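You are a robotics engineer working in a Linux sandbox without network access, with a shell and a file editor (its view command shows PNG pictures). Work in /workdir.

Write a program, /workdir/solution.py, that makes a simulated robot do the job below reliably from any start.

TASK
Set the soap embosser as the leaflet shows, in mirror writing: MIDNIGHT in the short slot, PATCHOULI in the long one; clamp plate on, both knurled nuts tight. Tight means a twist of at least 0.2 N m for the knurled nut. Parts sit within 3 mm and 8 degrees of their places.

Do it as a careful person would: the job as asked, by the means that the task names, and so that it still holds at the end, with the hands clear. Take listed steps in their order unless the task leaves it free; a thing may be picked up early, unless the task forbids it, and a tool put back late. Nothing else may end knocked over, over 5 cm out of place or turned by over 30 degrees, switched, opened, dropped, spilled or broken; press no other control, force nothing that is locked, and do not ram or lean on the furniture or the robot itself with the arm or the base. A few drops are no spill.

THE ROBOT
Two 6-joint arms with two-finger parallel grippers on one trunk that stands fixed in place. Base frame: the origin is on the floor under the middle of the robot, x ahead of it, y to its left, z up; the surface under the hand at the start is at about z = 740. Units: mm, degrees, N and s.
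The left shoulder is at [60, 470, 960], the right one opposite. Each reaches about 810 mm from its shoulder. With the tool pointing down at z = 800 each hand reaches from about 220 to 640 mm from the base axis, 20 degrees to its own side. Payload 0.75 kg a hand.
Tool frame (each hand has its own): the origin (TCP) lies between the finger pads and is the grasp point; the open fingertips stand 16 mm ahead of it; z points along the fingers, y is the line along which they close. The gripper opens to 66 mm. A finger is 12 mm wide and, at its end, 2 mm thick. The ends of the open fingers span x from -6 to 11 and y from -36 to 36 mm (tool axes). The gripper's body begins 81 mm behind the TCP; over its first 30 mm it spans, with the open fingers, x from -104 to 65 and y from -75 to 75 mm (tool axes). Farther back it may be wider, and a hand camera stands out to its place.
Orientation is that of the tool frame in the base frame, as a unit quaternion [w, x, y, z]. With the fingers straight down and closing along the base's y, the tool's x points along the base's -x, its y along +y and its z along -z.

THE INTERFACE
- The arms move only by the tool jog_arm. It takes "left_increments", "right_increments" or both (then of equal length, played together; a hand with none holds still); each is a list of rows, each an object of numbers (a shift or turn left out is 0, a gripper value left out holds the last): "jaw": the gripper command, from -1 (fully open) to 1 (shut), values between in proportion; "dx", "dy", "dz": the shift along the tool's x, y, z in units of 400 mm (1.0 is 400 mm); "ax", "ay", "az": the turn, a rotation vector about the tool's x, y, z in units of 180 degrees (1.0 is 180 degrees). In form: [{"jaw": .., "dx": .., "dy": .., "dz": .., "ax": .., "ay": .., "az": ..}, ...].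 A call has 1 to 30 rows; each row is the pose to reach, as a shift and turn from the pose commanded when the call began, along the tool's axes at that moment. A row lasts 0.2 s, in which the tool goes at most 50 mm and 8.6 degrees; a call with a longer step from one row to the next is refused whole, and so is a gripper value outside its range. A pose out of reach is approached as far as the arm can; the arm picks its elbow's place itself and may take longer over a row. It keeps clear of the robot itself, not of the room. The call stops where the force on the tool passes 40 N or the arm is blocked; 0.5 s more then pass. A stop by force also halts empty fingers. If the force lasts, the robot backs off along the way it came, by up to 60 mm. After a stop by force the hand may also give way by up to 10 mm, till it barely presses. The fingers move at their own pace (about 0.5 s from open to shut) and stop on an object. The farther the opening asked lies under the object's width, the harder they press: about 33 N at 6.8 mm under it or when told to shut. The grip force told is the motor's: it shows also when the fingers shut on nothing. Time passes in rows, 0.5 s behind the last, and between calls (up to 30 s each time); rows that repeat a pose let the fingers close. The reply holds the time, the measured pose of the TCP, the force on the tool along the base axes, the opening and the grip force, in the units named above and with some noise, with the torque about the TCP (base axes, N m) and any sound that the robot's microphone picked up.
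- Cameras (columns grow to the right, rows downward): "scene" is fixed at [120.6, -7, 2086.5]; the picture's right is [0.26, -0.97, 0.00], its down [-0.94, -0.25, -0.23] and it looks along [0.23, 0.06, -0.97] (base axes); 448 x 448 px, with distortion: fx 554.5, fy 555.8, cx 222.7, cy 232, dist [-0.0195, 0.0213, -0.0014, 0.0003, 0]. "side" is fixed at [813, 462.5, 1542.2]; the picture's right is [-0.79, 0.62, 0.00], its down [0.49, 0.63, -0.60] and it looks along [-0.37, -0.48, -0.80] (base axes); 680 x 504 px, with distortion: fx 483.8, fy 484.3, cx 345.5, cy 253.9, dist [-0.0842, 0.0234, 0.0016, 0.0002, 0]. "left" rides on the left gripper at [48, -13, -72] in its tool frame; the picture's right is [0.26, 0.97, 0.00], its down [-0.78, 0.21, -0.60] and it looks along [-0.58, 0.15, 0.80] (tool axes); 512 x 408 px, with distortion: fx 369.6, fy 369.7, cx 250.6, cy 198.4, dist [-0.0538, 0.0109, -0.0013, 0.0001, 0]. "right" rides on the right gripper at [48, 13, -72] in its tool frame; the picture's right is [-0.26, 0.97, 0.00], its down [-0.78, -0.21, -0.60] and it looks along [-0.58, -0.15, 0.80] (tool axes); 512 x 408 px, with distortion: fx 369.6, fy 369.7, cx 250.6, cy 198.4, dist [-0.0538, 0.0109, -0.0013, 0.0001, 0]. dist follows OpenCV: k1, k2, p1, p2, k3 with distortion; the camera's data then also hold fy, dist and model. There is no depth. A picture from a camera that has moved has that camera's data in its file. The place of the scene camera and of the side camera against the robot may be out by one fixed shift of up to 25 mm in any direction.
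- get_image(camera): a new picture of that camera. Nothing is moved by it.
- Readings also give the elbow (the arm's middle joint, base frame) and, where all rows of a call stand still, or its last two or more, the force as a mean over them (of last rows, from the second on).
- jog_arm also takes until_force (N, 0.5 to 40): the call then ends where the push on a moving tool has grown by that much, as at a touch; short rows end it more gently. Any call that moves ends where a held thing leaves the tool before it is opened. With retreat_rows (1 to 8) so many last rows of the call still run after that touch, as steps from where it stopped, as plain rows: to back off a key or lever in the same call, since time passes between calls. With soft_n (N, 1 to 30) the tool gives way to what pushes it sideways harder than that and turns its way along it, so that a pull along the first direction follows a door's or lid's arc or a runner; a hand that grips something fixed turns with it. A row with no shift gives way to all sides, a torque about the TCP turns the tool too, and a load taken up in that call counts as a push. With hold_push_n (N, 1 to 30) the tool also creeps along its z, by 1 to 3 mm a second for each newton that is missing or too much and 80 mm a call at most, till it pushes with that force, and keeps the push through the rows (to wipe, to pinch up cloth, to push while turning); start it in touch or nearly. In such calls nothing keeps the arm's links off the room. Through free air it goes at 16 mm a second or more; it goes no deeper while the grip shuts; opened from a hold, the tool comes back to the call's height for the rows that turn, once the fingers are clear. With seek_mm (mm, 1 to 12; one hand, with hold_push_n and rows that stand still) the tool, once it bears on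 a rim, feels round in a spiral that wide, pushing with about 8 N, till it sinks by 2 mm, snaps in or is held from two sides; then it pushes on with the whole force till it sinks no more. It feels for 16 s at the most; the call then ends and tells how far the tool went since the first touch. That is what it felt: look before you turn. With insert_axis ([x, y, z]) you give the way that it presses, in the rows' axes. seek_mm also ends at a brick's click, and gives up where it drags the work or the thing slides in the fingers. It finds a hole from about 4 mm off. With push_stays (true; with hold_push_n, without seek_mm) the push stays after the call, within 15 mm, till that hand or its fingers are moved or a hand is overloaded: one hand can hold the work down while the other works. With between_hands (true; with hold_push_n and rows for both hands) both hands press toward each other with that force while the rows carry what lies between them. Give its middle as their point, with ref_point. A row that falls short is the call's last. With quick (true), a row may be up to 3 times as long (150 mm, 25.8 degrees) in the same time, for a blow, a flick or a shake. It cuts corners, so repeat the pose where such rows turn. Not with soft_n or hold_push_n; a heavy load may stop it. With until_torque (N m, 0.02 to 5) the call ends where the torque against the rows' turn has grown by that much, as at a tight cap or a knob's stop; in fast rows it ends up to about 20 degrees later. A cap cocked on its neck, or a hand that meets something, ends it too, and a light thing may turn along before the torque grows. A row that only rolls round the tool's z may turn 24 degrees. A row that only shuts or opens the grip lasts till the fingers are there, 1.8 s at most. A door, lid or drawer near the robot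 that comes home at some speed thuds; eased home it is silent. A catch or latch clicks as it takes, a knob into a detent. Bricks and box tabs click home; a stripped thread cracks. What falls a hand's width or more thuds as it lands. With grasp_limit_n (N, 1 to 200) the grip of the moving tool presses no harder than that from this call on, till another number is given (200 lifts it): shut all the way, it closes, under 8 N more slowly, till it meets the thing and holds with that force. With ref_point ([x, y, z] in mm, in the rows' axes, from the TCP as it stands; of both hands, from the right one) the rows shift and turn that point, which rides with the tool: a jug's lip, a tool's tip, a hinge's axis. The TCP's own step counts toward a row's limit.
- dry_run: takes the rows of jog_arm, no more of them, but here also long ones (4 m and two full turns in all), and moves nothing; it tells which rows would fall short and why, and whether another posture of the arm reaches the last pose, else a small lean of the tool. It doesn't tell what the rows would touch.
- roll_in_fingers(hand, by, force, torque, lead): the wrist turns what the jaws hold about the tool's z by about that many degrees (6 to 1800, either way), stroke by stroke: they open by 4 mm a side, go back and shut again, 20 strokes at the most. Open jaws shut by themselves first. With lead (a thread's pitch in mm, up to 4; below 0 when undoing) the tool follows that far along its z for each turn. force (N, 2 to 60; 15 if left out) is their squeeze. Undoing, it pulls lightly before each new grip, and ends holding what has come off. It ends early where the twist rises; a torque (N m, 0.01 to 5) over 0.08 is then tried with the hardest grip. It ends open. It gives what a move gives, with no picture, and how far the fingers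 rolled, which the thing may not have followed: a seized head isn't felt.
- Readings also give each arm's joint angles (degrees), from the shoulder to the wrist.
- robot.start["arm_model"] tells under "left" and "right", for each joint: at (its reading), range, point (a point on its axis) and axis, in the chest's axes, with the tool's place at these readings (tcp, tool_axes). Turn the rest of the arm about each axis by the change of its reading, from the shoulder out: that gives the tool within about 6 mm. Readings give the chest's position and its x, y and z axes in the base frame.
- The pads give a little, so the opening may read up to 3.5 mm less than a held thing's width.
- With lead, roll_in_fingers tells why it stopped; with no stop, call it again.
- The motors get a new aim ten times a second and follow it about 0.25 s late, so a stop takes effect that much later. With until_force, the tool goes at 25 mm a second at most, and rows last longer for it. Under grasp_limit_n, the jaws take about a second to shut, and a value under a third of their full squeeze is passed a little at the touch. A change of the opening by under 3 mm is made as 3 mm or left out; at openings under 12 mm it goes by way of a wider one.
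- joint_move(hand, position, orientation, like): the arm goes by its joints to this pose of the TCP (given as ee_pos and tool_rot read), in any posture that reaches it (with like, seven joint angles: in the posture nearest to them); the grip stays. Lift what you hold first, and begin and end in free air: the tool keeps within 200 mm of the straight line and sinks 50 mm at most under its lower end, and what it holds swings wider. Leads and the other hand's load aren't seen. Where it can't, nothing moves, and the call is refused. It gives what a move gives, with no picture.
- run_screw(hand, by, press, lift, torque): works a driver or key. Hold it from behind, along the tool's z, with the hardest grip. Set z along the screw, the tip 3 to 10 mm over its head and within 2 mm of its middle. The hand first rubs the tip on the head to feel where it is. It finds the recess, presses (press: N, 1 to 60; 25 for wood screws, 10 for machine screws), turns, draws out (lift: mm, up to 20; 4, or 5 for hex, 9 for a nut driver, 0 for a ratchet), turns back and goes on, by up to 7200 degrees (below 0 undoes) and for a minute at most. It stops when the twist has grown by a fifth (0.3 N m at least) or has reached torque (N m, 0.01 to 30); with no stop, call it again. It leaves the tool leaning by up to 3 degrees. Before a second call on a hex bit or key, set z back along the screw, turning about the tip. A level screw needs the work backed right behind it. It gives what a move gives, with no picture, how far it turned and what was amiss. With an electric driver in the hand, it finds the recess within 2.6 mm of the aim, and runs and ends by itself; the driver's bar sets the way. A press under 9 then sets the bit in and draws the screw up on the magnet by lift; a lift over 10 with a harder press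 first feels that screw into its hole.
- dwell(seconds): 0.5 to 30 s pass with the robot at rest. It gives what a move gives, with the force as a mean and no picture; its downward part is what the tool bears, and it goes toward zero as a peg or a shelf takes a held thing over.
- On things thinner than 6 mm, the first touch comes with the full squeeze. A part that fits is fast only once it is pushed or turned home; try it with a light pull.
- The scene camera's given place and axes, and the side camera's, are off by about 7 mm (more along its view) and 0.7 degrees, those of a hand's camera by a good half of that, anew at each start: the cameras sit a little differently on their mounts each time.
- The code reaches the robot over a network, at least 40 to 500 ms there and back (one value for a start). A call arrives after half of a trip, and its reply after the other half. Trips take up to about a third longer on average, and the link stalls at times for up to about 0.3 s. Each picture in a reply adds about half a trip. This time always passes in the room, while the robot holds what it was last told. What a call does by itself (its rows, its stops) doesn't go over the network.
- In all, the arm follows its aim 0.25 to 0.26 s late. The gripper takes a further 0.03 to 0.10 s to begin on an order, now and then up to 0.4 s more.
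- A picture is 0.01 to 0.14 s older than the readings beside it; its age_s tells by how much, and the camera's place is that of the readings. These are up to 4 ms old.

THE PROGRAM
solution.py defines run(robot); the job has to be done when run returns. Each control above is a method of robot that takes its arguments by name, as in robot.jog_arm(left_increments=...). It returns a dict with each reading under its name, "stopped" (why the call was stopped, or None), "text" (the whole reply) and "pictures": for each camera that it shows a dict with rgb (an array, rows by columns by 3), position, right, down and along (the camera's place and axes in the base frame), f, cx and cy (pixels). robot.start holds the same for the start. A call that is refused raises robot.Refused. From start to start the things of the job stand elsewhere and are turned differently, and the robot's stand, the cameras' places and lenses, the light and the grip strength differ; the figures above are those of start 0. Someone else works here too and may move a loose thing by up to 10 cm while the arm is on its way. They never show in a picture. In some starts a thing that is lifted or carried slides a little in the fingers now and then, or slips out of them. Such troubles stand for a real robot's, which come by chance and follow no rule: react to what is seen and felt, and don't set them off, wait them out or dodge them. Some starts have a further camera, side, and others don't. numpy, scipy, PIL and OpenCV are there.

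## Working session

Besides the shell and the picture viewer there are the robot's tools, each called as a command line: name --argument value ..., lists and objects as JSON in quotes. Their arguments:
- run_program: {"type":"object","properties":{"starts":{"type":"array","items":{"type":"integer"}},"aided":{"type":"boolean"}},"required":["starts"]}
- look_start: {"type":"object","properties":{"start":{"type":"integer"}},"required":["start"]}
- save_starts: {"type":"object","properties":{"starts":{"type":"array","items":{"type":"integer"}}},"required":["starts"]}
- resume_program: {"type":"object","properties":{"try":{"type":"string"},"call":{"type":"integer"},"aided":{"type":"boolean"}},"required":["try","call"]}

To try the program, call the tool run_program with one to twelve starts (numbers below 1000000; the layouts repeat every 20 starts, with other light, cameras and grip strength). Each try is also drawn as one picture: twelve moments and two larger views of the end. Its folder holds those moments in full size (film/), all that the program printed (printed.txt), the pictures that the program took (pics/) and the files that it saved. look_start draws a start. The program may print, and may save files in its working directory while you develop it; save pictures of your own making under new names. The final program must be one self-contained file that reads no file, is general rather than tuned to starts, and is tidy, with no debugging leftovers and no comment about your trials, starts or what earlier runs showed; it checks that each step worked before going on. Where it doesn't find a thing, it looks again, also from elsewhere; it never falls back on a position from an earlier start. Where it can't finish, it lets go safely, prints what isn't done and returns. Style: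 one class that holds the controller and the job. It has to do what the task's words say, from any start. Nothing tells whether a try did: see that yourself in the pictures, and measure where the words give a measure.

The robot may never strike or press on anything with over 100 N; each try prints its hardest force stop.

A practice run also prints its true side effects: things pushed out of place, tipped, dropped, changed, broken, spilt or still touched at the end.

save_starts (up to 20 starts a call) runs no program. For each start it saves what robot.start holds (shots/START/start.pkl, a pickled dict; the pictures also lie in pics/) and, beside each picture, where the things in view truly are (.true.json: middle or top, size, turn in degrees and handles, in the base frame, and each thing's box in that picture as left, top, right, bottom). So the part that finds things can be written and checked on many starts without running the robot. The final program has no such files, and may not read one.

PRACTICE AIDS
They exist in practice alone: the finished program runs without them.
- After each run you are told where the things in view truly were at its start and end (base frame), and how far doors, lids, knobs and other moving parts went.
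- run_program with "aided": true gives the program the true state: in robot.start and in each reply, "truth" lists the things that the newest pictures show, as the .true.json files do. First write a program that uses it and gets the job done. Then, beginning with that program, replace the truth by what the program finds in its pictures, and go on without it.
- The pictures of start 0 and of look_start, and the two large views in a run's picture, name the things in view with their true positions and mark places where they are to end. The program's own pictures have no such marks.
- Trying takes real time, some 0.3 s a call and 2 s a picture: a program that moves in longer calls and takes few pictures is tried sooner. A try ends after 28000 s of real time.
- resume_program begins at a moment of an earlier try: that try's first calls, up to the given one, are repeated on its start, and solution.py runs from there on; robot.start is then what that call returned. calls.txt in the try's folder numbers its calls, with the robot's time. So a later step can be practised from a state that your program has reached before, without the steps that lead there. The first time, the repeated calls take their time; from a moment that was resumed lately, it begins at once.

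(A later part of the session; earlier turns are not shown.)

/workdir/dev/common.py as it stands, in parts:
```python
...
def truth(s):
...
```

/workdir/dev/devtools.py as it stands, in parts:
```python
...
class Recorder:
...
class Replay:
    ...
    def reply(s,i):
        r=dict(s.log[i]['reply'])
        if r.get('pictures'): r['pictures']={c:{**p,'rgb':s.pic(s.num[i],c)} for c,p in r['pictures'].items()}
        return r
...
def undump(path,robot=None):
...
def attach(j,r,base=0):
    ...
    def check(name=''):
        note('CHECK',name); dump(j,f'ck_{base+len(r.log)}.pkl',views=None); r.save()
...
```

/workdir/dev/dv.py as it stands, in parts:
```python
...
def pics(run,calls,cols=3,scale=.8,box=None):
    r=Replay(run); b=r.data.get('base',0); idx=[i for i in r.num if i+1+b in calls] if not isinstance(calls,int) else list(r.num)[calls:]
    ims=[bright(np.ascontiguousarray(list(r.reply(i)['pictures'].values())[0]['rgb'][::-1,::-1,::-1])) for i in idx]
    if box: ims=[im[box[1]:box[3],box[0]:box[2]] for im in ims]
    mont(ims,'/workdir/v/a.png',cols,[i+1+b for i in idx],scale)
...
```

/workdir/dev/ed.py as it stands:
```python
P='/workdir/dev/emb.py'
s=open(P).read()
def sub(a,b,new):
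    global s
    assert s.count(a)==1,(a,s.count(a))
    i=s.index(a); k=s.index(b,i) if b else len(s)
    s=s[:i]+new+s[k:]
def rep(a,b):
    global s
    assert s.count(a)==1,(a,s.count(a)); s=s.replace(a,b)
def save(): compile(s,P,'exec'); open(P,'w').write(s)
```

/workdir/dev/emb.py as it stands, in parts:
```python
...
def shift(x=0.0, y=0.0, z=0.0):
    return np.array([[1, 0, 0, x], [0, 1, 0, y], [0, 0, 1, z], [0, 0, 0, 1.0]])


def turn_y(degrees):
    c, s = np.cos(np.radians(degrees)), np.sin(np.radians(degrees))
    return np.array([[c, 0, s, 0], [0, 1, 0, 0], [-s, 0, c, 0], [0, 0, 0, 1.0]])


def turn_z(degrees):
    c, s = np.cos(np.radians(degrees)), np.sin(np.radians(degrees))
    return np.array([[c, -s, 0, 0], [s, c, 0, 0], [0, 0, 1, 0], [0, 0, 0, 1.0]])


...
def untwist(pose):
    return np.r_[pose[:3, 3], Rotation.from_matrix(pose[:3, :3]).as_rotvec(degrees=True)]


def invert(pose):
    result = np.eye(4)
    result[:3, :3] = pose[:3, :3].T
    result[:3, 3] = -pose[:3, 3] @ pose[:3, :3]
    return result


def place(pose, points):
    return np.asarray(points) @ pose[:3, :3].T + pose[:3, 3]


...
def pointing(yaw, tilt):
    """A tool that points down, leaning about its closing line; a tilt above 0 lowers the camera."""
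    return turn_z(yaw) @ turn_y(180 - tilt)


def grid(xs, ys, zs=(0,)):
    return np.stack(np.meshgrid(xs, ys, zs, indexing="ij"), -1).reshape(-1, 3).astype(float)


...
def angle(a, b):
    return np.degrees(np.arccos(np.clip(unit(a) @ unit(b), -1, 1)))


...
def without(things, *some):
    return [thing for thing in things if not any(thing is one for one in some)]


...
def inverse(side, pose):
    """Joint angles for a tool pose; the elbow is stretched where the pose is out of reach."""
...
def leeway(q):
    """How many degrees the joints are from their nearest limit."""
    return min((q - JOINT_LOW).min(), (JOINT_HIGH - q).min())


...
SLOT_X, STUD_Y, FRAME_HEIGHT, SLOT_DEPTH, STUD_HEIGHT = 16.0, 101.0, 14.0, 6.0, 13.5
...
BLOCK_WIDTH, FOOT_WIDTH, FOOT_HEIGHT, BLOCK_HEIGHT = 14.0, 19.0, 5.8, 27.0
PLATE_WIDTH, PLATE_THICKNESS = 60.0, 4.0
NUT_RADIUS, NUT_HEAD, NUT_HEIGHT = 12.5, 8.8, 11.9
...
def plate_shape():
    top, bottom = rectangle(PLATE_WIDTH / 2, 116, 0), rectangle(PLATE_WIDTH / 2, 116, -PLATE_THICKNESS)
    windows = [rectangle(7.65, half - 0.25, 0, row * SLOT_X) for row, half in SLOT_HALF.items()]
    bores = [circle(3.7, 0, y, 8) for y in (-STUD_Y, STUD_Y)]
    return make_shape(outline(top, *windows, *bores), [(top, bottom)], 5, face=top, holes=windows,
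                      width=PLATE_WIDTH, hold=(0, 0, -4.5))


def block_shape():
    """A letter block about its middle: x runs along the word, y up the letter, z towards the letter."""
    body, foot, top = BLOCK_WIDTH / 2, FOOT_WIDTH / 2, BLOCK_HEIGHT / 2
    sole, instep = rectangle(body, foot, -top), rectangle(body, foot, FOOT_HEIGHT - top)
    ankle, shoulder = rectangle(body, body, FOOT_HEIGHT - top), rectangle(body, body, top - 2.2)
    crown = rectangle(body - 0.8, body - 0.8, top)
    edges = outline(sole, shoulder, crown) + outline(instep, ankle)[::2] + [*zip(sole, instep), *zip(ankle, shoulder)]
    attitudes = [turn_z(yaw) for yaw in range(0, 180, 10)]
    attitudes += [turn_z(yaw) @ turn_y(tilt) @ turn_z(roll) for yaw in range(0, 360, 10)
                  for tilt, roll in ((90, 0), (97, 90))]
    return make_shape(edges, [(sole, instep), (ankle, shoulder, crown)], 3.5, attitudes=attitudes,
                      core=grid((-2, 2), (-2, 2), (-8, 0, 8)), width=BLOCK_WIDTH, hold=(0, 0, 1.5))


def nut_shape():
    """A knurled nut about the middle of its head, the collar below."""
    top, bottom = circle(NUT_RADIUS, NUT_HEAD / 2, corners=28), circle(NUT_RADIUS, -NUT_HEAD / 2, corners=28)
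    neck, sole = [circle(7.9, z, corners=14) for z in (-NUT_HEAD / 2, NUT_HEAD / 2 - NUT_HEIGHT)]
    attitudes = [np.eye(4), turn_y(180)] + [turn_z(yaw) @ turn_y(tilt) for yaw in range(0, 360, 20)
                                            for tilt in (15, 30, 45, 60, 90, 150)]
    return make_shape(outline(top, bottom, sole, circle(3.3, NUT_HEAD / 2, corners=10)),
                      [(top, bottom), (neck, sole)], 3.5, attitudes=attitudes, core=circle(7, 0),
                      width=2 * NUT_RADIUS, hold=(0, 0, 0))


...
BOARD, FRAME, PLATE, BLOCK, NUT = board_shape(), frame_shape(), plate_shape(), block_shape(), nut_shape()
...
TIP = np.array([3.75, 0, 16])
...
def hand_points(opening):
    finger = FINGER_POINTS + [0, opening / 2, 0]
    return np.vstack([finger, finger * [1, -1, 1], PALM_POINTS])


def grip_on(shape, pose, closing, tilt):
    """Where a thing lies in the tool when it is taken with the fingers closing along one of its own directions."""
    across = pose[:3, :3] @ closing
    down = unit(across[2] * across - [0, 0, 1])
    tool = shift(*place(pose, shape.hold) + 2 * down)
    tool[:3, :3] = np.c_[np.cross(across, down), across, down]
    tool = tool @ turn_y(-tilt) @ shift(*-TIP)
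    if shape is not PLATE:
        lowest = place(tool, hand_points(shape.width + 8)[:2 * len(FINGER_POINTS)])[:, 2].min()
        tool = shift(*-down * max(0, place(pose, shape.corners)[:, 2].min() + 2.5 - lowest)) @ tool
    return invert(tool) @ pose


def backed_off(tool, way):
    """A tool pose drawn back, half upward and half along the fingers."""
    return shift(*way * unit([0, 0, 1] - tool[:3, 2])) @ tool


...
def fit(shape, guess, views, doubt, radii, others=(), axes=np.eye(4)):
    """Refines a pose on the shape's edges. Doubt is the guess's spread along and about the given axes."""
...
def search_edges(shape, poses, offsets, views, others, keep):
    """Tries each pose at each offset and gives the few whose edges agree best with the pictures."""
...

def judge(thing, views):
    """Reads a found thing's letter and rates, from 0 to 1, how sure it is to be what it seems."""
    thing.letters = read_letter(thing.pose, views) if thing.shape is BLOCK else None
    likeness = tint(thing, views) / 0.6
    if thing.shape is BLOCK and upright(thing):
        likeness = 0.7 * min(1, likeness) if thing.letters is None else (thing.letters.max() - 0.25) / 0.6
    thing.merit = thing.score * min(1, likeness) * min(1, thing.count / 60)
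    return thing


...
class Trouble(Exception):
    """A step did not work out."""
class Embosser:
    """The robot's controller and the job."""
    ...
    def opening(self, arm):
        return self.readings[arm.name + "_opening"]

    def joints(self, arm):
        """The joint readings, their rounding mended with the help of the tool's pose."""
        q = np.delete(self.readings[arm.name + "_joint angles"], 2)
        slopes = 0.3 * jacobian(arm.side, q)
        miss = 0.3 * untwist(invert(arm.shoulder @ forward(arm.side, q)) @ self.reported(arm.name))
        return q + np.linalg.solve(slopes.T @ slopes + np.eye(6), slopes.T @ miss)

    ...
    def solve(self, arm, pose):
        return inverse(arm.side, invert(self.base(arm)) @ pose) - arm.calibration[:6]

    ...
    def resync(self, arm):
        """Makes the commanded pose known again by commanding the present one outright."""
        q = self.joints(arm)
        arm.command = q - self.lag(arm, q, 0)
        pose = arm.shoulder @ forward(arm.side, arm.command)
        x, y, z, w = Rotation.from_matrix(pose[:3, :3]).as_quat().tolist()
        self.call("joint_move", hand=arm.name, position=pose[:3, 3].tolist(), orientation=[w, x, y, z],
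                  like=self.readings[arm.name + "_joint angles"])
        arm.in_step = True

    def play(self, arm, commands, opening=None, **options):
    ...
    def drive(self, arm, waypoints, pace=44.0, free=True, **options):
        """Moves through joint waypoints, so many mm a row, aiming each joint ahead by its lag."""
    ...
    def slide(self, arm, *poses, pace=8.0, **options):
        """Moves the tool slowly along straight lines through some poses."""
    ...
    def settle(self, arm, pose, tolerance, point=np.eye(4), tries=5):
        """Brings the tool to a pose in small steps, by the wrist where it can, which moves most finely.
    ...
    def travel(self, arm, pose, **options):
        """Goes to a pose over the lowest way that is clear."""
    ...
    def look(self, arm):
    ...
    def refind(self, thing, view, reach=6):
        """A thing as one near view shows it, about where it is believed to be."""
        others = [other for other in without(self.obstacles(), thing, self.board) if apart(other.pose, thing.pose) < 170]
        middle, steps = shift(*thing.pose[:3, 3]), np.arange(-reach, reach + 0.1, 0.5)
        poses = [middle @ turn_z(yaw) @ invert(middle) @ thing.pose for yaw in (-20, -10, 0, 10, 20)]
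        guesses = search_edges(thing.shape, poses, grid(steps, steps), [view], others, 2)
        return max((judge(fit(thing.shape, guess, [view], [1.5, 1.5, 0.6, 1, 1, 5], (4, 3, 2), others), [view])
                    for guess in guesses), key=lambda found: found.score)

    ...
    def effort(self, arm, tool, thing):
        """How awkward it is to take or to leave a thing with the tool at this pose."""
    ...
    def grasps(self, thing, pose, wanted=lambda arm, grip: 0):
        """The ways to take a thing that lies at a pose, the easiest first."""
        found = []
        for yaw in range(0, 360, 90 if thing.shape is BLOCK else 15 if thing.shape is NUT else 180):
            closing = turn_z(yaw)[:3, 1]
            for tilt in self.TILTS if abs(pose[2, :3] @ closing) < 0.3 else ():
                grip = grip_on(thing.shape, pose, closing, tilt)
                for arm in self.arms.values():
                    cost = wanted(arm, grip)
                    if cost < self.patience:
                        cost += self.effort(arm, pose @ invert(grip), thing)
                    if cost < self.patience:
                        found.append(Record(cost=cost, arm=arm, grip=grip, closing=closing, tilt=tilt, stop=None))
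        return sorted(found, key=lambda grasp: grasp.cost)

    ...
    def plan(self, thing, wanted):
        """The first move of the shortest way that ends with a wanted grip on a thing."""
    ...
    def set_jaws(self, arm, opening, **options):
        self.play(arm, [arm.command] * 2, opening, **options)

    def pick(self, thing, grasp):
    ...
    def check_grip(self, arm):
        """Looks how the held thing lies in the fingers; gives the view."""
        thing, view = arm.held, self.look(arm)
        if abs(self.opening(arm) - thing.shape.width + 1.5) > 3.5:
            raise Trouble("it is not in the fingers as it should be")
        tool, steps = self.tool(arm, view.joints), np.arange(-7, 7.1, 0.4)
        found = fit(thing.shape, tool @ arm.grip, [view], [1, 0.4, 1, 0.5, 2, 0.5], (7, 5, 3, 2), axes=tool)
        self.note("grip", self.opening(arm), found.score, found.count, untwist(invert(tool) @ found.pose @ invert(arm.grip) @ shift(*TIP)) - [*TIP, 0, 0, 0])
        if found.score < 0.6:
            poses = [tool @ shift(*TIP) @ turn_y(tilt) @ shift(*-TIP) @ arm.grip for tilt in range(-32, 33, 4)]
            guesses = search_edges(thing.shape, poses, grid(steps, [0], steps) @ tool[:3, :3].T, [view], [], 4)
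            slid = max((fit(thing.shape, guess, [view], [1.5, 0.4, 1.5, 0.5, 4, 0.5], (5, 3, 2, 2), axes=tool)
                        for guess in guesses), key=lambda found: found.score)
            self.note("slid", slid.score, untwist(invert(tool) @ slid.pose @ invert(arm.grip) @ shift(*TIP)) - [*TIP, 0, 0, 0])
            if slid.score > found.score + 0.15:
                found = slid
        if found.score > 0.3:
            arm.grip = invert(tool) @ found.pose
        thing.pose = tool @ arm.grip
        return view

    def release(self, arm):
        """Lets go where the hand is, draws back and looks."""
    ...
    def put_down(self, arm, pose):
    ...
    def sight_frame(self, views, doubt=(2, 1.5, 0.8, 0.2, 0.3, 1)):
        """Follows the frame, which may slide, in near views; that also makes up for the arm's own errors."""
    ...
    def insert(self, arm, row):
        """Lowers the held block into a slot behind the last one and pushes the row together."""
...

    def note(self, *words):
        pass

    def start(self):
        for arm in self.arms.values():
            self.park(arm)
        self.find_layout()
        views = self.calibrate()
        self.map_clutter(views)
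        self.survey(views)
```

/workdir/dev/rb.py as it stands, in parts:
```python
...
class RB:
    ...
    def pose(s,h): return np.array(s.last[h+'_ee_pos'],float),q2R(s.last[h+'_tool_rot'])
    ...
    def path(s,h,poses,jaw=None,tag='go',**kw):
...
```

View /workdir/v/a.png

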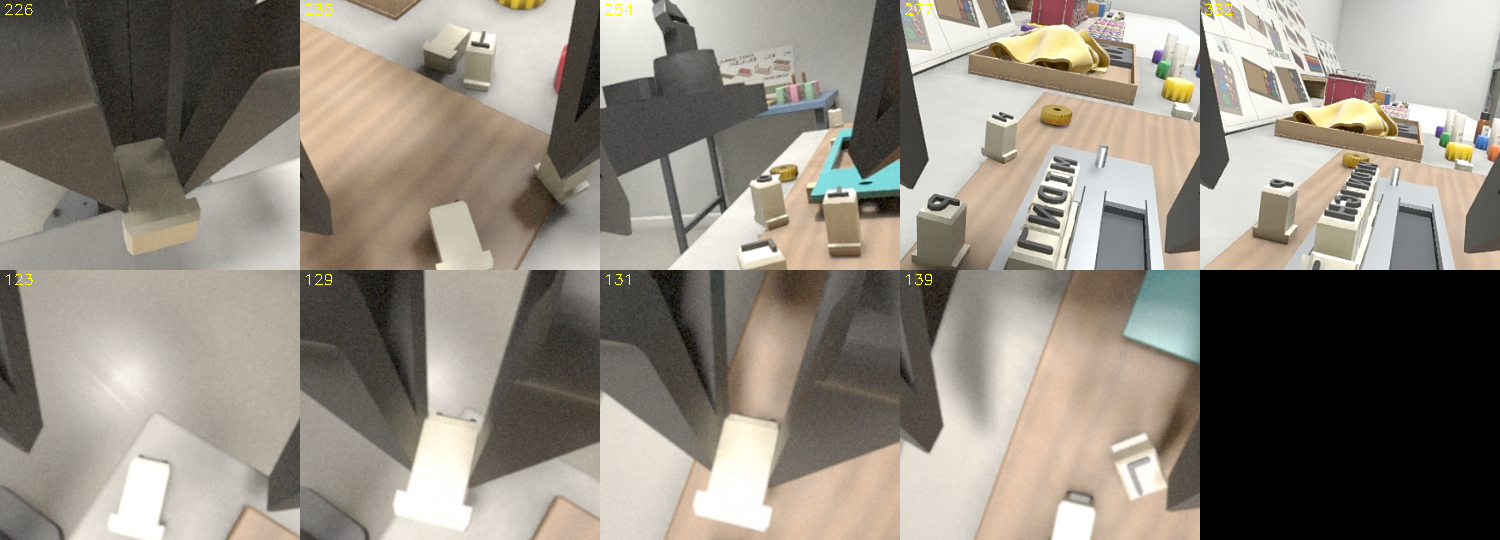

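```bash
cd /workdir; export OMP_NUM_THREADS=1; cat > t.py <<'E'
import sys; sys.path.insert(0,'/workdir/dev')
from dv import *
def best(side,p,yaws=range(0,360,10),lee=6):
    sh=shift(60,470*side,960)
    for t in range(0,60,2):
        for y in yaws:
            T=shift(*p)@pointing(y,t)@shift(*-TIP)
            if leeway(inverse(side,invert(sh)@T))>lee: return t
    return 99
for s in range(20):
    T=truth(s); pl=[t for t in T if 'plate' in t['name']][0]; c=np.array(pl['centre']); F=c+[110,0,0]
    print(s,F[:2].round(),round(pl['yaw'],1),'plate L/R',best(1,F+[0,0,25],(90,270)),best(-1,F+[0,0,25],(90,270)),'| stud+ L/R',best(1,F+[0,101,15]),best(-1,F+[0,101,15]),'stud- L/R',best(1,F+[0,-101,15]),best(-1,F+[0,-101,15]), 'lying',sum(t['tilt']>30 for t in T))
E
python3 t.py; grep -h " grip " runs/010_start1/notes.txt | awk '{printf "%s %s %s%s %s %s | ", $1,$4,$6,"",$8,$10}' | fold -w 200
```

```text
0 [452.  56.] -90.0 plate L/R 0 30 | stud+ L/R 0 99 stud- L/R 20 0 lying 3
1 [502. 106.] -90.0 plate L/R 0 99 | stud+ L/R 0 99 stud- L/R 18 20 lying 1
2 [452. 156.] -90.0 plate L/R 0 99 | stud+ L/R 0 99 stud- L/R 0 22 lying 3
3 [502. 106.] -90.0 plate L/R 0 99 | stud+ L/R 0 99 stud- L/R 18 20 lying 4
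4 [452. -44.] -90.0 plate L/R 26 0 | stud+ L/R 0 24 stud- L/R 99 0 lying 5
5 [452.   6.] -90.0 plate L/R 10 14 | stud+ L/R 0 38 stud- L/R 34 0 lying 3
6 [452. 106.] -90.0 plate L/R 0 99 | stud+ L/R 0 99 stud- L/R 8 12 lying 3
7 [452.   6.] -90.0 plate L/R 10 14 | stud+ L/R 0 38 stud- L/R 34 0 lying 3
8 [452.  56.] -90.0 plate L/R 0 30 | stud+ L/R 0 99 stud- L/R 20 0 lying 7
9 [552.  56.] -90.0 plate L/R 34 99 | stud+ L/R 0 99 stud- L/R 46 22 lying 2
10 [452.   6.] -90.0 plate L/R 10 14 | stud+ L/R 0 38 stud- L/R 34 0 lying 1
11 [552.  56.] -90.0 plate L/R 34 99 | stud+ L/R 0 99 stud- L/R 46 22 lying 2
12 [502.   6.] -90.0 plate L/R 26 30 | stud+ L/R 0 99 stud- L/R 99 0 lying 3
13 [502.   6.] -90.0 plate L/R 26 30 | stud+ L/R 0 99 stud- L/R 99 0 lying 2
14 [452.   6.] -90.0 plate L/R 10 14 | stud+ L/R 0 38 stud- L/R 34 0 lying 5
15 [452. 156.] -90.0 plate L/R 0 99 | stud+ L/R 0 99 stud- L/R 0 22 lying 4
16 [452. 156.] -90.0 plate L/R 0 99 | stud+ L/R 0 99 stud- L/R 0 22 lying 3
17 [502. 106.] -90.0 plate L/R 0 99 | stud+ L/R 0 99 stud- L/R 18 20 lying 0
18 [502.   6.] -90.0 plate L/R 26 30 | stud+ L/R 0 99 stud- L/R 99 0 lying 4
19 [502.  56.] -90.0 plate L/R 10 99 | stud+ L/R 0 99 stud- L/R 30 10 lying 3
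92 0.52 [0.4 0.3 0.6 | 94 0.75 [0.2 0.0 -0.9 | 112 0.60 [-0.6 0.1 -0.8 | 114 0.74 [-0.0 -0.0 0.1 | 134 0.57 [-0.6 -0.1 1.1 | 136 0.69 [-0.2 0.3 -0.1 | 161 0.70 [-0.6 -0.1 -0.4 | 163 0.66 [-0.3 -0.3 -1
.3 | 185 0.31 [-0.0 0.3 -0.5 | 188 0.66 [-0.0 0.0 -0.1 | 205 0.76 [0.1 -0.6 0.4 | 207 0.71 [0.2 -0.4 -0.4 | 226 0.60 [-0.8 -0.3 -0.0 | 229 0.47 [0.1 0.1 0.4 | 244 0.63 [-0.3 0.1 0.1 | 246 0.68 [-0.1 -
0.0 -0.3 | 264 0.61 [0.3 0.4 0.4 | 266 0.72 [0.1 0.0 0.0 | 286 0.57 [-0.3 0.1 0.3 | 288 0.62 [0.0 0.1 0.3 | 311 0.53 [0.7 0.1 -0.5 | 313 0.57 [0.2 -0.1 -0.2 | 330 0.61 [-0.2 -0.0 0.1 | 332 0.60 [-0.5 
0.1 0.4 | 348 0.70 [-0.1 0.1 -0.2 | 350 0.79 [-0.0 0.0 -0.2 | 365 0.49 [-0.2 0.1 0.5 | 367 0.60 [0.1 -0.0 0.2 | 392 0.57 [0.4 0.3 -0.3 | 394 0.69 [0.0 -0.0 -1.1 | 413 0.79 [0.6 0.3 -0.2 | 416 0.73 [-0
.1 0.1 0.2 | 433 0.57 [-0.4 0.1 0.0 | 435 0.46 [-0.1 0.2 -0.2 | 458 0.64 [0.1 0.4 -1.6 | 461 0.68 [0.0 -0.0 -0.3 | 476 0.41 [0.2 0.4 -0.1 | 478 0.48 [0.0 0.0 0.8 | 499 0.62 [-0.2 0.3 -0.8 | 501 0.69 [
0.3 -0.1 -1.7 | 525 0.69 [-0.3 -0.3 -0.6 | 527 0.79 [0.1 -0.1 -0.3 | 552 0.66 [0.3 0.0 0.7 | 554 0.51 [0.0 -0.2 -0.2 | 575 0.61 [-0.4 0.3 -0.3 | 577 0.68 [0.1 -0.0 -0.4 | 592 0.59 [-0.1 0.4 -0.5 | 594
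 0.73 [-0.3 -0.4 -1.5 | 612 0.59 [0.1 0.2 -0.9 | 614 0.69 [-0.0 0.1 0.2 | 629 0.59 [-0.2 0.0 -1.0 | 631 0.65 [-0.1 0.2 0.0 | 646 0.58 [0.2 0.3 -0.4 | 648 0.79 [-0.1 0.4 -0.8 | 
```

```bash
cd /workdir; export OMP_NUM_THREADS=1; cat > e.py <<'E'
import sys; sys.path.insert(0,'/workdir/dev')
from ed import *
rep('''                      width=PLATE_WIDTH, hold=(0, 0, -4.5))''','''                      core=np.zeros((1, 3)), width=PLATE_WIDTH, hold=(0, 0, -4.5), closings=(90, 270),
                      turns=(-2, -1, 0, 1, 2))''')
rep('''core=grid((-2, 2), (-2, 2), (-8, 0, 8)), width=BLOCK_WIDTH, hold=(0, 0, 1.5))''','''core=grid((-2, 2), (-2, 2), (-4, 2, 8)), width=BLOCK_WIDTH, hold=(0, 0, 1.5),
                      closings=range(0, 360, 90), turns=(-20, -10, 0, 10, 20))''')
rep('''width=2 * NUT_RADIUS, hold=(0, 0, 0))''','''width=2 * NUT_RADIUS, hold=(0, 0, -3.5), closings=range(0, 360, 15), turns=(0,))''')
rep('''    tool = tool @ turn_y(-tilt) @ shift(*-TIP)
''','''    tool = tool @ turn_y(-tilt) @ shift(0 if shape is NUT and tilt == 0 else -TIP[0], 0, -TIP[2])
''')
rep('''        for yaw in range(0, 360, 90 if thing.shape is BLOCK else 15 if thing.shape is NUT else 180):
''','''        for yaw in thing.shape.closings:
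''')
rep('''@ thing.pose for yaw in (-20, -10, 0, 10, 20)]''','''@ thing.pose for yaw in thing.shape.turns]''')
rep('''            arm.command = q
            if reply["stopped"] or "short" in reply["text"]:
                arm.command, arm.in_step = self.joints(arm), False
                return False
''','''            arm.command = q
            if reply["stopped"] or "short" in reply["text"]:
                arm.command, arm.in_step = self.joints(arm), False
                if arm.held and self.opening(arm) < arm.held.shape.width - 6:
                    raise Trouble("it slipped out of the fingers")
                return False
''')
sub('''        if found.score < 0.6:
            poses = [tool @ shift(*TIP)''','''        if found.score > 0.3:''','''        if found.score < 0.6:
            offsets = grid(steps, [0], steps) @ tool[:3, :3].T
            guess, = search_edges(thing.shape, [tool @ arm.grip], offsets, [view], [], 1)
            slid = fit(thing.shape, guess, [view], [1, 0.4, 1, 0.5, 2, 0.5], (4, 3, 2), axes=tool)
            self.note("slid", slid.score, untwist(invert(tool) @ slid.pose @ invert(arm.grip) @ shift(*TIP)) - [*TIP, 0, 0, 0])
            if slid.score > found.score + 0.15:
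                found = slid
''')
rep('''    def note(self, *words):''','''    # The plate.

    def on_frame(self, height=0.0):
        """The pose of the plate on the frame, or so far above its seat."""
        return self.frame.pose @ shift(z=PLATE_THICKNESS + height)

    def lay_plate(self):
        plate = self.plate

        def wanted(arm, grip):
            reach = leeway(self.solve(arm, self.on_frame(32) @ invert(grip)))
            return self.effort(arm, self.on_frame(8) @ invert(grip), plate) if reach > 4 else np.inf

        self.patience = 20
        grasp = self.grasps(plate, plate.pose, wanted)[0]
        arm = grasp.arm
        self.note("plate", arm.name, grasp.tilt, grasp.cost)
        self.pick(plate, grasp)
        self.slide(arm, self.on_frame(36) @ shift(x=-62) @ invert(arm.grip), pace=15)
        self.sight_frame([self.check_grip(arm)])

        def where():
            return untwist(invert(self.on_frame()) @ self.tool(arm) @ arm.grip)

        self.slide(arm, self.on_frame(36) @ invert(arm.grip), self.on_frame(27) @ invert(arm.grip))
        self.settle(arm, self.on_frame(26) @ invert(arm.grip), [0.4, 0.5, 1.5, 0.6, 1, 0.3], arm.grip, 8)
        self.note("over", where())
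        self.look(arm)
        lowest = -place(invert(arm.grip), hand_points(PLATE_WIDTH))[:, 2].min() - PLATE_THICKNESS
        for height in (17, 11, lowest + 0.5):
            x, y, z = where()[:3]
            self.slide(arm, shift(*self.frame.pose[:3, :3] @ [-x, -y, height - z]) @ self.tool(arm), pace=3, free=False)
            self.note("down", height, where(), self.readings[arm.name + "_contact_force"])
        view = self.release(arm)
        found = fit(PLATE, self.on_frame(), [view], [2, 2, 3, 2, 2, 1], (8, 5, 3, 2), self.rows[1] + self.rows[-1])
        self.note("laid", found.score, found.count, untwist(invert(self.on_frame()) @ found.pose), found.spread)
        plate.pose = self.on_frame()

    # The nuts.

    def on_stud(self, end, height):
        """The pose of a nut on a stud, so far above its seat."""
        return self.on_frame(height + NUT_HEIGHT - NUT_HEAD / 2) @ shift(y=end * STUD_Y)

    def turning_way(self, arm):
        """The tilt and the yaws with which a hand turns the nut on its own side, clear of the other hand."""
        points, best = hand_points(2 * NUT_RADIUS + 12), None
        for tilt in (0, -12, 12, -20, 20, -28, 28, -34, 34):
            grip, runs, last = grip_on(NUT, np.eye(4), np.array([0, 1, 0]), tilt), [[]], None
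            for yaw in range(360, -361, -10):
                tool = self.on_stud(arm.side, 5) @ turn_z(yaw) @ invert(grip)
                q = self.solve(arm, tool)
                good = (min(leeway(q), leeway(self.solve(arm, shift(z=25) @ tool))) > 6
                        and (arm.side * place(invert(self.frame.pose) @ tool, points)[:, 1]).min() > 12)
                if not good or last is not None and abs(q - last).max() > 40:
                    runs.append([])
                runs[-1] += [yaw] * bool(good)
                last = q
            run = max(runs, key=len)
            spare = max(0, len(run) - 16) // 2
            way = Record(tilt=tilt, grip=grip, yaws=run[spare:][:16])
            if best is None or len(way.yaws) - abs(tilt) / 5 > len(best.yaws) - abs(best.tilt) / 5:
                best = way
        return best

    def sight_nut(self, arm, view):
        """Follows frame and plate in a near view and measures how high the nut stands on its stud."""
        nut = arm.nut
        others = self.rows[1] + self.rows[-1] + [Record(shape=NUT, pose=self.on_stud(arm.side, nut.height))]
        found = fit(PLATE, self.on_frame(), [view], [2, 2, 0.8, 0.2, 0.3, 1], (10, 6, 4, 2), others)
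        self.note("plate", found.score, found.count, untwist(invert(self.on_frame()) @ found.pose), found.spread)
        if found.score > 0.5:
            move = found.pose @ invert(self.on_frame())
            for thing in [self.frame, self.plate, *self.rows[1], *self.rows[-1]]:
                thing.pose = move @ thing.pose
        found = fit(NUT, self.on_stud(arm.side, nut.height), [view], [0.5, 0.5, 2, 1, 1, 0.1], (8, 5, 3, 2))
        offset = untwist(invert(self.on_stud(arm.side, 0)) @ found.pose)
        self.note("nut", found.score, found.count, offset, found.spread)
        if found.score > 0.4:
            nut.height = offset[2]
        nut.pose = self.on_stud(arm.side, nut.height)

    def start_nut(self, arm, nut):
        way = self.turning_way(arm)
        self.note("way", arm.name, way.tilt, way.yaws[0], way.yaws[-1])

        def wanted(hand, grip):
            return 0 if hand is arm and angle(grip[:3, 2], way.grip[:3, 2]) < 3 else np.inf

        for _ in range(4):
            grasp = self.plan(nut, wanted)
            self.note("plan", grasp.arm.name, grasp.tilt, grasp.cost, grasp.stop is not None)
            self.pick(nut, grasp)
            if grasp.stop is None:
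                break
            self.put_down(grasp.arm, grasp.stop)

        def tool(height, yaw):
            grip = shift(*arm.grip[:3, 3] - way.grip[:3, 3]) @ way.grip
            return self.on_stud(arm.side, height) @ turn_z(yaw) @ invert(grip)

        top, first = STUD_HEIGHT - PLATE_THICKNESS, way.yaws[0]
        self.travel(arm, tool(top + 25, first))
        view = self.check_grip(arm)
        found = fit(PLATE, self.on_frame(), [view], [2, 2, 0.8, 0.2, 0.3, 1], (10, 6, 4, 2), [nut, *self.rows[1], *self.rows[-1]])
        self.note("plate", found.score, found.count, untwist(invert(self.on_frame()) @ found.pose), found.spread)
        self.frame.pose, self.plate.pose = found.pose @ shift(z=-PLATE_THICKNESS), found.pose

        def where():
            return untwist(invert(self.on_stud(arm.side, 0)) @ self.tool(arm) @ shift(*arm.grip[:3, 3]))[:3]

        self.slide(arm, tool(top + 3, first))
        self.settle(arm, tool(top + 3, first), [0.5, 0.5, 1.2, 1.5, 1.5, 3], shift(*arm.grip[:3, 3]) @ way.grip @ shift(*-way.grip[:3, 3] @ way.grip[:3, :3]))
        self.note("over", where())
        self.look(arm)
        self.slide(arm, tool(top - 6, first), pace=3, free=False)
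        self.note("down", where(), self.readings[arm.name + "_contact_force"])
        self.look(arm)
        self.drive(arm, [self.solve(arm, tool(where()[2] - 1, yaw)) for yaw in way.yaws[1:]], 19, free=False)
        self.note("turned", where(), self.readings[arm.name + "_contact_force"], self.readings[arm.name + "_wrist_torque"])
        self.look(arm)
        nut.height, nut.way, arm.nut, arm.held = where()[2], way, nut, None
        self.loose = without(self.loose, nut)
        self.set_jaws(arm, 2 * NUT_RADIUS + 12)
        self.sight_nut(arm, self.look(arm))

    def stroke(self, arm, press, **options):
        nut = arm.nut

        def tool(yaw, lower=0.0):
            return self.on_stud(arm.side, nut.height - lower) @ turn_z(yaw) @ invert(nut.way.grip)

        self.drive(arm, [self.solve(arm, tool(yaw)) for yaw in nut.way.yaws[-2::-1]], 19)
        self.sight_nut(arm, self.look(arm))
        self.settle(arm, tool(nut.way.yaws[0]), [1, 1, 1, 2, 2, 4], nut.way.grip, 2)
        self.set_jaws(arm, 0)
        done = self.drive(arm, [self.solve(arm, tool(yaw, press)) for yaw in nut.way.yaws[1:]], 19, free=False, **options)
        self.note("stroke", done, self.opening(arm), untwist(invert(tool(nut.way.yaws[-1]) @ nut.way.grip) @ self.tool(arm) @ nut.way.grip),
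                  np.array(self.readings[arm.name + "_contact_force"]), 100 * np.array(self.readings[arm.name + "_wrist_torque"]))
        self.set_jaws(arm, 2 * NUT_RADIUS + 12)
        if not arm.in_step:
            self.resync(arm)
        return done

    def note(self, *words):''')
rep('''def judge(thing, views):
    """Reads a found thing's letter and rates, from 0 to 1, how sure it is to be what it seems."""
''','''def judge(thing, views):
    """Reads a found thing's letter and rates, from 0 to 1, how sure it is to be what it seems."""
''')
save()
E
python3 e.py && cat > solution.py <<'E'
import sys; sys.path.insert(0,'/workdir/dev')
import emb, devtools, pickle, traceback
from emb import *
def run(robot):
    r=devtools.Recorder(robot); j=Embosser(r); devtools.attach(j,r)
    try:
        j.start(); j.check('plate')
        j.lay_plate()
        for arm in j.arms.values():
            j.check('nut '+arm.name)
            nut=max([t for t in j.loose if t.shape is NUT],key=lambda t:arm.side*t.pose[1,3])
            j.start_nut(arm,nut); j.check('started')
            for i in range(6): j.stroke(arm,2)
            j.slide(arm,backed_off(j.tool(arm),38))
        j.check('end')
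    except Exception: traceback.print_exc(file=sys.stdout,limit=-2)
    r.save()
E
cat > t.py <<'E'
import sys; sys.path.insert(0,'/workdir/dev')
from dv import *
j=undump('/workdir/runs/010_start1/ck_81.pkl')
for a in j.arms.values():
    t=time.time(); w=j.turning_way(a); print(w.tilt,w.yaws,w.grip.round(2)[:3,3],time.time()-t)
print([t.pose[:3,3] for t in j.loose if t.shape is NUT])
j.patience=20
def wanted(arm, grip):
    reach = leeway(j.solve(arm, j.on_frame(32) @ invert(grip)))
    return j.effort(arm, j.on_frame(8) @ invert(grip), j.plate) if reach > 4 else np.inf
print([(g.arm.name,g.tilt,g.closing[0].round(),round(g.cost,1)) for g in j.grasps(j.plate,j.plate.pose,wanted)])
E
python3 t.py
```

```text
0 [130, 120, 110, 100, 90, 80, 70, 60, 50, 40, 30, 20, 10, 0, -10, -20] [ 0.  0. 11.] 0.13504505157470703
34 [80, 70, 60, 50, 40, 30, 20, 10] [ 2.44  0.   14.06] 0.09911823272705078
[array([317.74, 117.12, 747.57]), array([549.21, -79.03, 755.71])]
[('left', -12, np.float64(-1.0), np.float64(0.2)), ('left', 12, np.float64(1.0), np.float64(0.2)), ('left', -20, np.float64(-1.0), np.float64(0.5)), ('left', 20, np.float64(1.0), np.float64(0.5)), ('left', 0, np.float64(-1.0), np.float64(0.5)), ('left', 0, np.float64(1.0), np.float64(0.9)), ('left', -28, np.float64(-1.0), np.float64(0.9)), ('left', 28, np.float64(1.0), np.float64(0.9)), ('left', 34, np.float64(1.0), np.float64(1.4)), ('left', -40, np.float64(-1.0), np.float64(2.2)), ('left', -45, np.float64(-1.0), np.float64(3.1)), ('left', 45, np.float64(1.0), np.float64(3.1)), ('left', 50, np.float64(1.0), np.float64(6.0))]
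```

```bash
cd /workdir; export OMP_NUM_THREADS=1; cat > e.py <<'E'
import sys; sys.path.insert(0,'/workdir/dev')
from ed import *
rep('''            return self.effort(arm, self.on_frame(8) @ invert(grip), plate) if reach > 4 else np.inf
''','''            view = 8 * abs(grip[0, 2] + 0.35)
            return self.effort(arm, self.on_frame(8) @ invert(grip), plate) + view if reach > 4 else np.inf
''')
save()
E
python3 e.py
```

```text
(no output)
```

run_program --starts '[0,1]'

```text
start 0: the program ran to its end; ended at 607 s after 248 calls; force stops 0; side effects: none; picture: runs/011_start0/film.png
truly, at the start (base frame, mm): clamp plate middle [342.0, 56.0, 762.0], turned -90.0 degrees; letter m block middle [507.0, -141.0, 762.0], turned 26.0 degrees; letter i block middle [541.0, 303.0, 754.0], turned -77.0 degrees; letter d block middle [270.0, 303.0, 754.0], turned 142.0 degrees; letter n block middle [425.0, -196.0, 762.0], turned 125.0 degrees; letter i block middle [247.0, -46.0, 747.0], turned -50.0 degrees; letter g block middle [494.0, 295.0, 762.0], turned 34.0 degrees; letter h block middle [563.0, 15.0, 748.0], turned -94.0 degrees; letter t block middle [306.0, -90.0, 762.0], turned 90.0 degrees; letter p block middle [266.0, -139.0, 754.0], turned -13.0 degrees; letter a block middle [257.0, 229.0, 747.0], turned 11.0 degrees; letter t block middle [347.0, -186.0, 762.0], turned -123.0 degrees; letter c block middle [520.0, 221.0, 762.0], turned 178.0 degrees; letter h block middle [273.0, 109.0, 754.0], turned 174.0 degrees; letter o block middle [523.0, 68.0, 762.0], turned -72.0 degrees; letter u block middle [268.0, 25.0, 754.0], turned -18.0 degrees
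truly, at the end (base frame, mm): clamp plate middle [473.0, 54.0, 764.0], turned -79.0 degrees; letter m block middle [507.0, -141.0, 762.0], turned 26.0 degrees; letter i block middle [541.0, 303.0, 754.0], turned -77.0 degrees; letter d block middle [270.0, 303.0, 754.0], turned 142.0 degrees; letter n block middle [425.0, -196.0, 762.0], turned 125.0 degrees; letter i block middle [247.0, -46.0, 747.0], turned -50.0 degrees; letter g block middle [494.0, 295.0, 762.0], turned 34.0 degrees; letter h block middle [563.0, 15.0, 748.0], turned -94.0 degrees; letter t block middle [306.0, -90.0, 762.0], turned 90.0 degrees; letter p block middle [266.0, -139.0, 754.0], turned -13.0 degrees; letter a block middle [257.0, 229.0, 747.0], turned 11.0 degrees; letter t block middle [347.0, -186.0, 762.0], turned -123.0 degrees; letter c block middle [520.0, 221.0, 762.0], turned 178.0 degrees; letter h block middle [273.0, 109.0, 754.0], turned 174.0 degrees; letter o block middle [523.0, 68.0, 762.0], turned -72.0 degrees; letter u block middle [268.0, 25.0, 754.0], turned -18.0 degrees

start 1: the program ran to its end; ended at 477 s after 233 calls; force stops 0; side effects: none; picture: runs/011_start1/film.png
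truly, at the start (base frame, mm): clamp plate middle [392.0, 106.0, 762.0], turned -90.0 degrees; letter m block middle [370.0, -79.0, 762.0], turned 105.0 degrees; letter i block middle [315.0, 70.0, 747.0], turned -85.0 degrees; letter d block middle [448.0, 173.0, 762.0], turned -4.0 degrees; letter n block middle [528.0, -39.0, 762.0], turned 30.0 degrees; letter i block middle [393.0, 305.0, 762.0], turned 145.0 degrees; letter g block middle [432.0, 274.0, 762.0], turned -67.0 degrees; letter h block middle [567.0, -5.0, 762.0], turned -109.0 degrees; letter t block middle [382.0, -45.0, 762.0], turned -180.0 degrees; letter p block middle [558.0, 95.0, 762.0], turned -90.0 degrees; letter a block middle [475.0, 259.0, 762.0], turned 153.0 degrees; letter t block middle [402.0, -194.0, 754.0], turned 20.0 degrees; letter c block middle [346.0, 354.0, 762.0], turned -145.0 degrees; letter h block middle [592.0, 220.0, 754.0], turned -39.0 degrees; letter o block middle [337.0, -11.0, 762.0], turned -139.0 degrees; letter u block middle [337.0, -151.0, 762.0], turned -116.0 degrees
truly, at the end (base frame, mm): clamp plate middle [512.0, 104.0, 764.0], turned -92.0 degrees; letter m block middle [370.0, -79.0, 762.0], turned 105.0 degrees; letter i block middle [315.0, 70.0, 747.0], turned -85.0 degrees; letter d block middle [448.0, 173.0, 762.0], turned -5.0 degrees; letter n block middle [528.0, -39.0, 762.0], turned 30.0 degrees; letter i block middle [393.0, 305.0, 762.0], turned 145.0 degrees; letter g block middle [432.0, 274.0, 762.0], turned -67.0 degrees; letter h block middle [567.0, -5.0, 762.0], turned -109.0 degrees; letter t block middle [382.0, -45.0, 762.0], turned 180.0 degrees; letter p block middle [558.0, 95.0, 762.0], turned -90.0 degrees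; letter a block middle [475.0, 259.0, 762.0], turned 153.0 degrees; letter t block middle [402.0, -194.0, 754.0], turned 20.0 degrees; letter c block middle [346.0, 354.0, 762.0], turned -146.0 degrees; letter h block middle [592.0, 220.0, 754.0], turned -39.0 degrees; letter o block middle [337.0, -11.0, 762.0], turned -139.0 degrees; letter u block middle [337.0, -151.0, 762.0], turned -116.0 degrees
```

```bash
cd /workdir; cut -c1-120 runs/011_start1/notes.txt | sed -e 's/ \[0\.[0-9] 0\.[0-9] 0\.[0-9] 0\.[0-9] [01]\.[0-9] 0\.[0-9]\]$//' -e 's/-0\.0/0/g;s/0\.0/0/g'
```

```text
79 CHECK plate
79 plate left 20 0.55
82 look 0.93 00 [0.4 0.8 -0.3 0.1 0 0.1]
84 at [-0.5 0.7 0.8 0.1 0 0.3]
87 grip 59.20 0.89 165 [0 -0.1 0.4 -0.4 0 -0.2]
89 grip 59.20 0.89 165 [0 0 0.1 -0.1 0 0]
89 frame 0.96 29 [0.1 0.4 0.2 0 -0.1 0.3] [0.5 1.1 0.5 0.2 0.3 0.4]
90 over [-0.1 0 27.2 -0.1 0 0]
92 down 17 [-0.6 0.6 15.8 0.1 0.2 0.4] [-1.4, 1.2, 0.6]
93 down 11 [1.6 -0.5 12.9 0.1 0.1 0.4] [-6.4, 4.9, 1.9]
94 down 5.11 [2.6 -1.3 12.5 -0.2 -0.1 0.4] [-0.1, 2.9, 10.6]
98 laid 0.93 138 [0.9 -0.7 0 0 0 -0.1]
98 CHECK nut left
98 way left 0 130 -20
98 plan left 0 0.29 False
100 look 0.62 0.52 [-0.2 0.1 -0.1 0 0.2 0]
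102 at [-0.6 -0.1 0.5 0.1 0 -0.2]
105 grip 24.80 0.74 43 [0.1 0.1 0.7 0 1.3 0]
107 grip 24.80 0.75 44 [-0.1 -0.1 0 0 0 0]
107 plate 0.80 50 [1.1 -0.6 0.6 0.1 0 -0.3]
113 over [-0.5 -0.6 12.7]
115 down [-0.4 -0.5 4.4] [1.4, 0.2, 3.4]
118 turned [0.4 0.2 4.0] [-0.7, 0, 2.1] [02, 0.16, 0.11]
121 plate 0.72 44 [-0.2 0 -0.6 0 0 0]
121 nut 0.64 50 [0.1 0.1 5.4 0 0.3 0]
121 CHECK started
124 plate 0.95 37 [1.0 -0.3 0.4 0 0 -0.3]
124 nut 0.59 50 [-0.3 -0.1 5.5 -0.3 -0.1 0]
129 stroke True 24.60 [0.5 1.2 -0.3 0 0.1 0.5] [-5.5 4.0 4.7] [-3.0 -6.0 11.0]
133 plate 0.90 36 [1.0 -0.1 0.1 0 0 -0.3]
133 nut 0.64 50 [-0.3 0.2 4.7 -0.5 -0.6 0]
138 stroke True 24.60 [1.7 0.4 -1.5 0.2 -0.2 0.3] [1.9 -1.9 4.2] [-5.0 13.0 10]
142 plate 0.94 35 [0.4 -0.2 0.3 0 0 -0.2]
142 nut 0.63 50 [-0.3 0.2 4.3 -0.5 -0.4 0]
147 stroke True 24.40 [-0.3 0.8 1.7 0.1 -0.3 0.1] [-0.6 1.5 7.5] [-4.0 15.0 6.0]
151 plate 0.88 36 [0.9 -0.1 0.1 0 0 -0.3]
151 nut 0.76 50 [-0.3 0.2 3.5 -0.3 -0.7 0]
155 stroke True 24.60 [1.3 0.5 -0.3 0.1 -0.3 0.4] [-0.6 0.1 5.5] [0 19.0 12.0]
159 plate 0.91 35 [0.6 -0.3 -0.1 0 0 -0.2]
159 nut 0.68 50 [-0.2 0.1 3.1 -0.3 -0.6 0]
164 stroke True 24.40 [1.3 0.6 -0.6 -0.2 -0.1 0.1] [-3.1 1.1 4.0] [-4.0 -1.0 12.0]
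168 plate 0.90 35 [1.3 -0.7 -0.1 0 0 -0.6]
168 nut 0.74 50 [-0.4 0.3 2.7 -0.5 -0.6 0]
172 stroke True 24.40 [1.9 0.8 0.1 -0.2 -0.3 0.3] [-1.2 -0.1 4.6] [-10 12.0 13.0]
174 CHECK nut right
174 way right 34 80 10
174 plan right 34 1.06 False
177 look 0.83 0.72 [-0.1 -0.1 0.1 0.4 -0.1 -0.1]
181 at [0 0.8 -0.1 0.1 -0.1 -0.2]
184 grip 24.60 0.77 45 [-0.1 0.3 -0.2 0.1 0 -0.1]
186 grip 24.60 0.78 45 [0.2 0.1 -0.4 0.1 0.2 0]
186 plate 0.88 91 [0.4 -1.4 -0.2 0.1 0.1 -0.8]
192 over [0.5 0.3 14.3]
194 down [-0.4 -0.4 5.4] [-4.6, -5.4, 1.8]
196 turned [-1.3 -0.6 5.1] [-3.6, -7.0, 2.4] [0.22, 08, 03]
199 plate 0.88 81 [-0.7 -0.8 -0.3 0 -0.2 -0.6]
199 nut 0.78 55 [0 -0.1 5.9 -0.2 0.2 0]
199 CHECK started
201 plate 0.88 123 [0 0 0.3 0 0.1 0]
201 nut 0.70 54 [-0.3 0.1 6.1 -0.1 0.2 0]
203 stroke True 24.80 [1.6 -0.4 -0.3 0.4 -0.2 0.3] [-2.8 -5.1 2.5] [9.0 3.0 12.0]
206 plate 0.88 122 [1.2 0 0.2 -0.1 0.1 0.3]
206 nut 0.70 54 [-0.3 0.1 5.9 -0.2 0 0]
209 stroke True 24.40 [1.2 -0.1 -0.5 0 -0.1 0.1] [-2.5 -5.8 1.9] [7.0 3.0 8.0]
212 plate 0.88 123 [-0.2 -0.1 0 0 0.1 0.2]
212 nut 0.71 54 [-0.2 0.1 5.6 -0.3 0.2 0]
215 stroke True 24.40 [1.5 0 0.2 0.3 -0.2 0.4] [-2.1 -5.2 2.1] [14.0 -2.0 10]
218 plate 0.91 118 [0.1 -0.1 0.2 0 0 0.1]
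218 nut 0.67 54 [-0.1 0.1 5.4 -0.2 0.2 0]
220 stroke True 24.80 [2.2 -0.3 -0.6 0.2 -0.3 0.1] [-2.0 -5.3 1.5] [14.0 6.0 9.0]
223 plate 0.88 123 [1.2 -0.2 0.1 0 0 0.3]
223 nut 0.70 54 [-0.1 0 5.2 -0.4 0.2 0]
226 stroke True 24.60 [0.4 1.2 -0.1 0.1 -0.2 0.1] [-0.7 0.5 2.9] [-5.0 10 -1.0]
229 plate 0.89 123 [0.4 0.8 0.1 0 0 -0.1]
229 nut 0.75 54 [-0.3 0.2 4.9 -0.4 0.1 0]
231 stroke True 24.20 [1.2 0.7 0.2 0.1 -0.1 -0.2] [-5.0 -7.9 3.0] [18.0 6.0 6.0]
233 CHECK end
```

```bash
cd /workdir; export OMP_NUM_THREADS=1; cat > t.py <<'E'
import sys; sys.path.insert(0,'/workdir/dev')
from dv import *
pics('011_start1',[89,91,98,107,124,186,193,201],4,.72)
E
python3 t.py;  cut -c1-120 runs/011_start0/notes.txt | sed -e 's/ \[0\.[0-9] 0\.[0-9] 0\.[0-9] 0\.[0-9] [01]\.[0-9] 0\.[0-9]\]$//' -e 's/-0\.0/0/g;s/0\.0/0/g' | grep -v "stroke\| nut 0" | head -60
```

```text
82 CHECK plate
82 plate left 20 0.55
85 look 0.92 00 [0.5 -0.2 -0.1 0 0.1 0]
89 at [0.1 -0.2 0.7 -0.1 0 -0.5]
92 grip 59.20 0.87 171 [0 0.2 -0.2 -0.1 -0.2 0.3]
94 grip 59.20 0.87 171 [0 0 -0.1 -0.1 0 0.1]
94 frame 0.96 52 [0.2 -0.2 0.3 0 -0.1 -0.1] [0.4 1.0 0.5 0.2 0.3 0.3]
103 over [-0.1 0 26.2 -0.1 0.1 0]
105 down 17 [1.0 -0.4 18.8 -0.1 -0.1 0.1] [0.8, -0.2, 1.5]
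106 down 11 [1.0 -0.2 13.8 0 0 0.3] [-0.5, 1.2, 4.0]
107 down 5.72 [1.1 -0.1 7.2 0 0 0.2] [1.2, -0.1, 0.9]
111 laid 0.92 152 [0.3 -1.1 -0.5 -0.1 0.2 0.2]
111 CHECK nut left
111 way left 0 120 -30
111 plan left 0 0.25 False
114 look 0.77 0.65 [-0.4 0 -0.1 -0.2 -0.1 0]
118 at [-0.1 -0.3 0.1 -0.2 0.1 -0.1]
121 grip 24.90 0.65 45
123 grip 24.90 0.62 46 [0 0.1 0 0.1 -0.3 0]
123 plate 0.80 50 [-0.3 0.3 0.3 0 0 0.2]
126 over [0 -0.1 12.4]
128 down [0.4 0.1 5.1] [1.1, 1.5, 5.6]
131 turned [1.3 -0.5 4.6] [-0.2, 0.3, 4.3] [0, 0.11, 06]
134 plate 0.80 42 [-0.8 1.3 0.3 0 0 -0.2]
134 CHECK started
137 plate 0.72 41 [1.1 1.0 -0.3 0 0 0]
146 plate 0.86 39 [-0.6 -1.4 -0.2 0 0 0]
154 plate 0.82 49 [0.2 -0.7 0.1 0 0 -0.1]
163 plate 0.84 40 [0.4 -0.4 -0.1 0 0 -0.1]
172 plate 0.77 40 [-0.2 -0.4 0 0 0 0.1]
181 plate 0.25 40 [-0.3 -0.2 0.2 0 0 -0.2]
188 CHECK nut right
188 way right 0 30 -110
188 plan right 0 0.31 False
191 look 0.64 0.53 [-0.2 0.1 -0.2 -0.2 -0.2 0.1]
193 at [-0.3 0.3 0.2 -0.1 0.3 -0.2]
196 grip 24.90 0.57 43 [1.0 0.3 0.5 0 0.3 0]
196 slid 0.49 [-0.2 0.1 4.0 0 0.5 0]
198 grip 24.90 0.65 41 [-0.1 0.3 0.3 0 0.1 0]
198 plate 0.69 43 [-0.3 -1.3 0 0 0 0.1]
199 over [0.3 0.2 11.9]
201 down [0.9 0.6 4.5] [3.9, 4.3, 8.2]
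203 turned [0.6 -0.4 4.4] [6.5, 6.2, -4.0] [-0.18, -0.15, 0.13]
206 plate 0.89 21 [-0.7 0.1 0.1 0 0 0]
206 CHECK started
208 plate 0.78 34 [-0.6 0 0 0 0 0.2]
215 plate 0.64 33 [0.2 0.5 0.1 0 0 -0.2]
222 plate 0.23 36 [-0.2 -1.0 0 0 0 0]
229 plate 0.27 35 [0.3 0.3 0.1 0 0 0.1]
236 plate 0.34 34 [0.9 -0.1 0.1 0 0 0.1]
242 plate 0.18 35 [0 -0.4 0 0 0 0.2]
248 CHECK end
```

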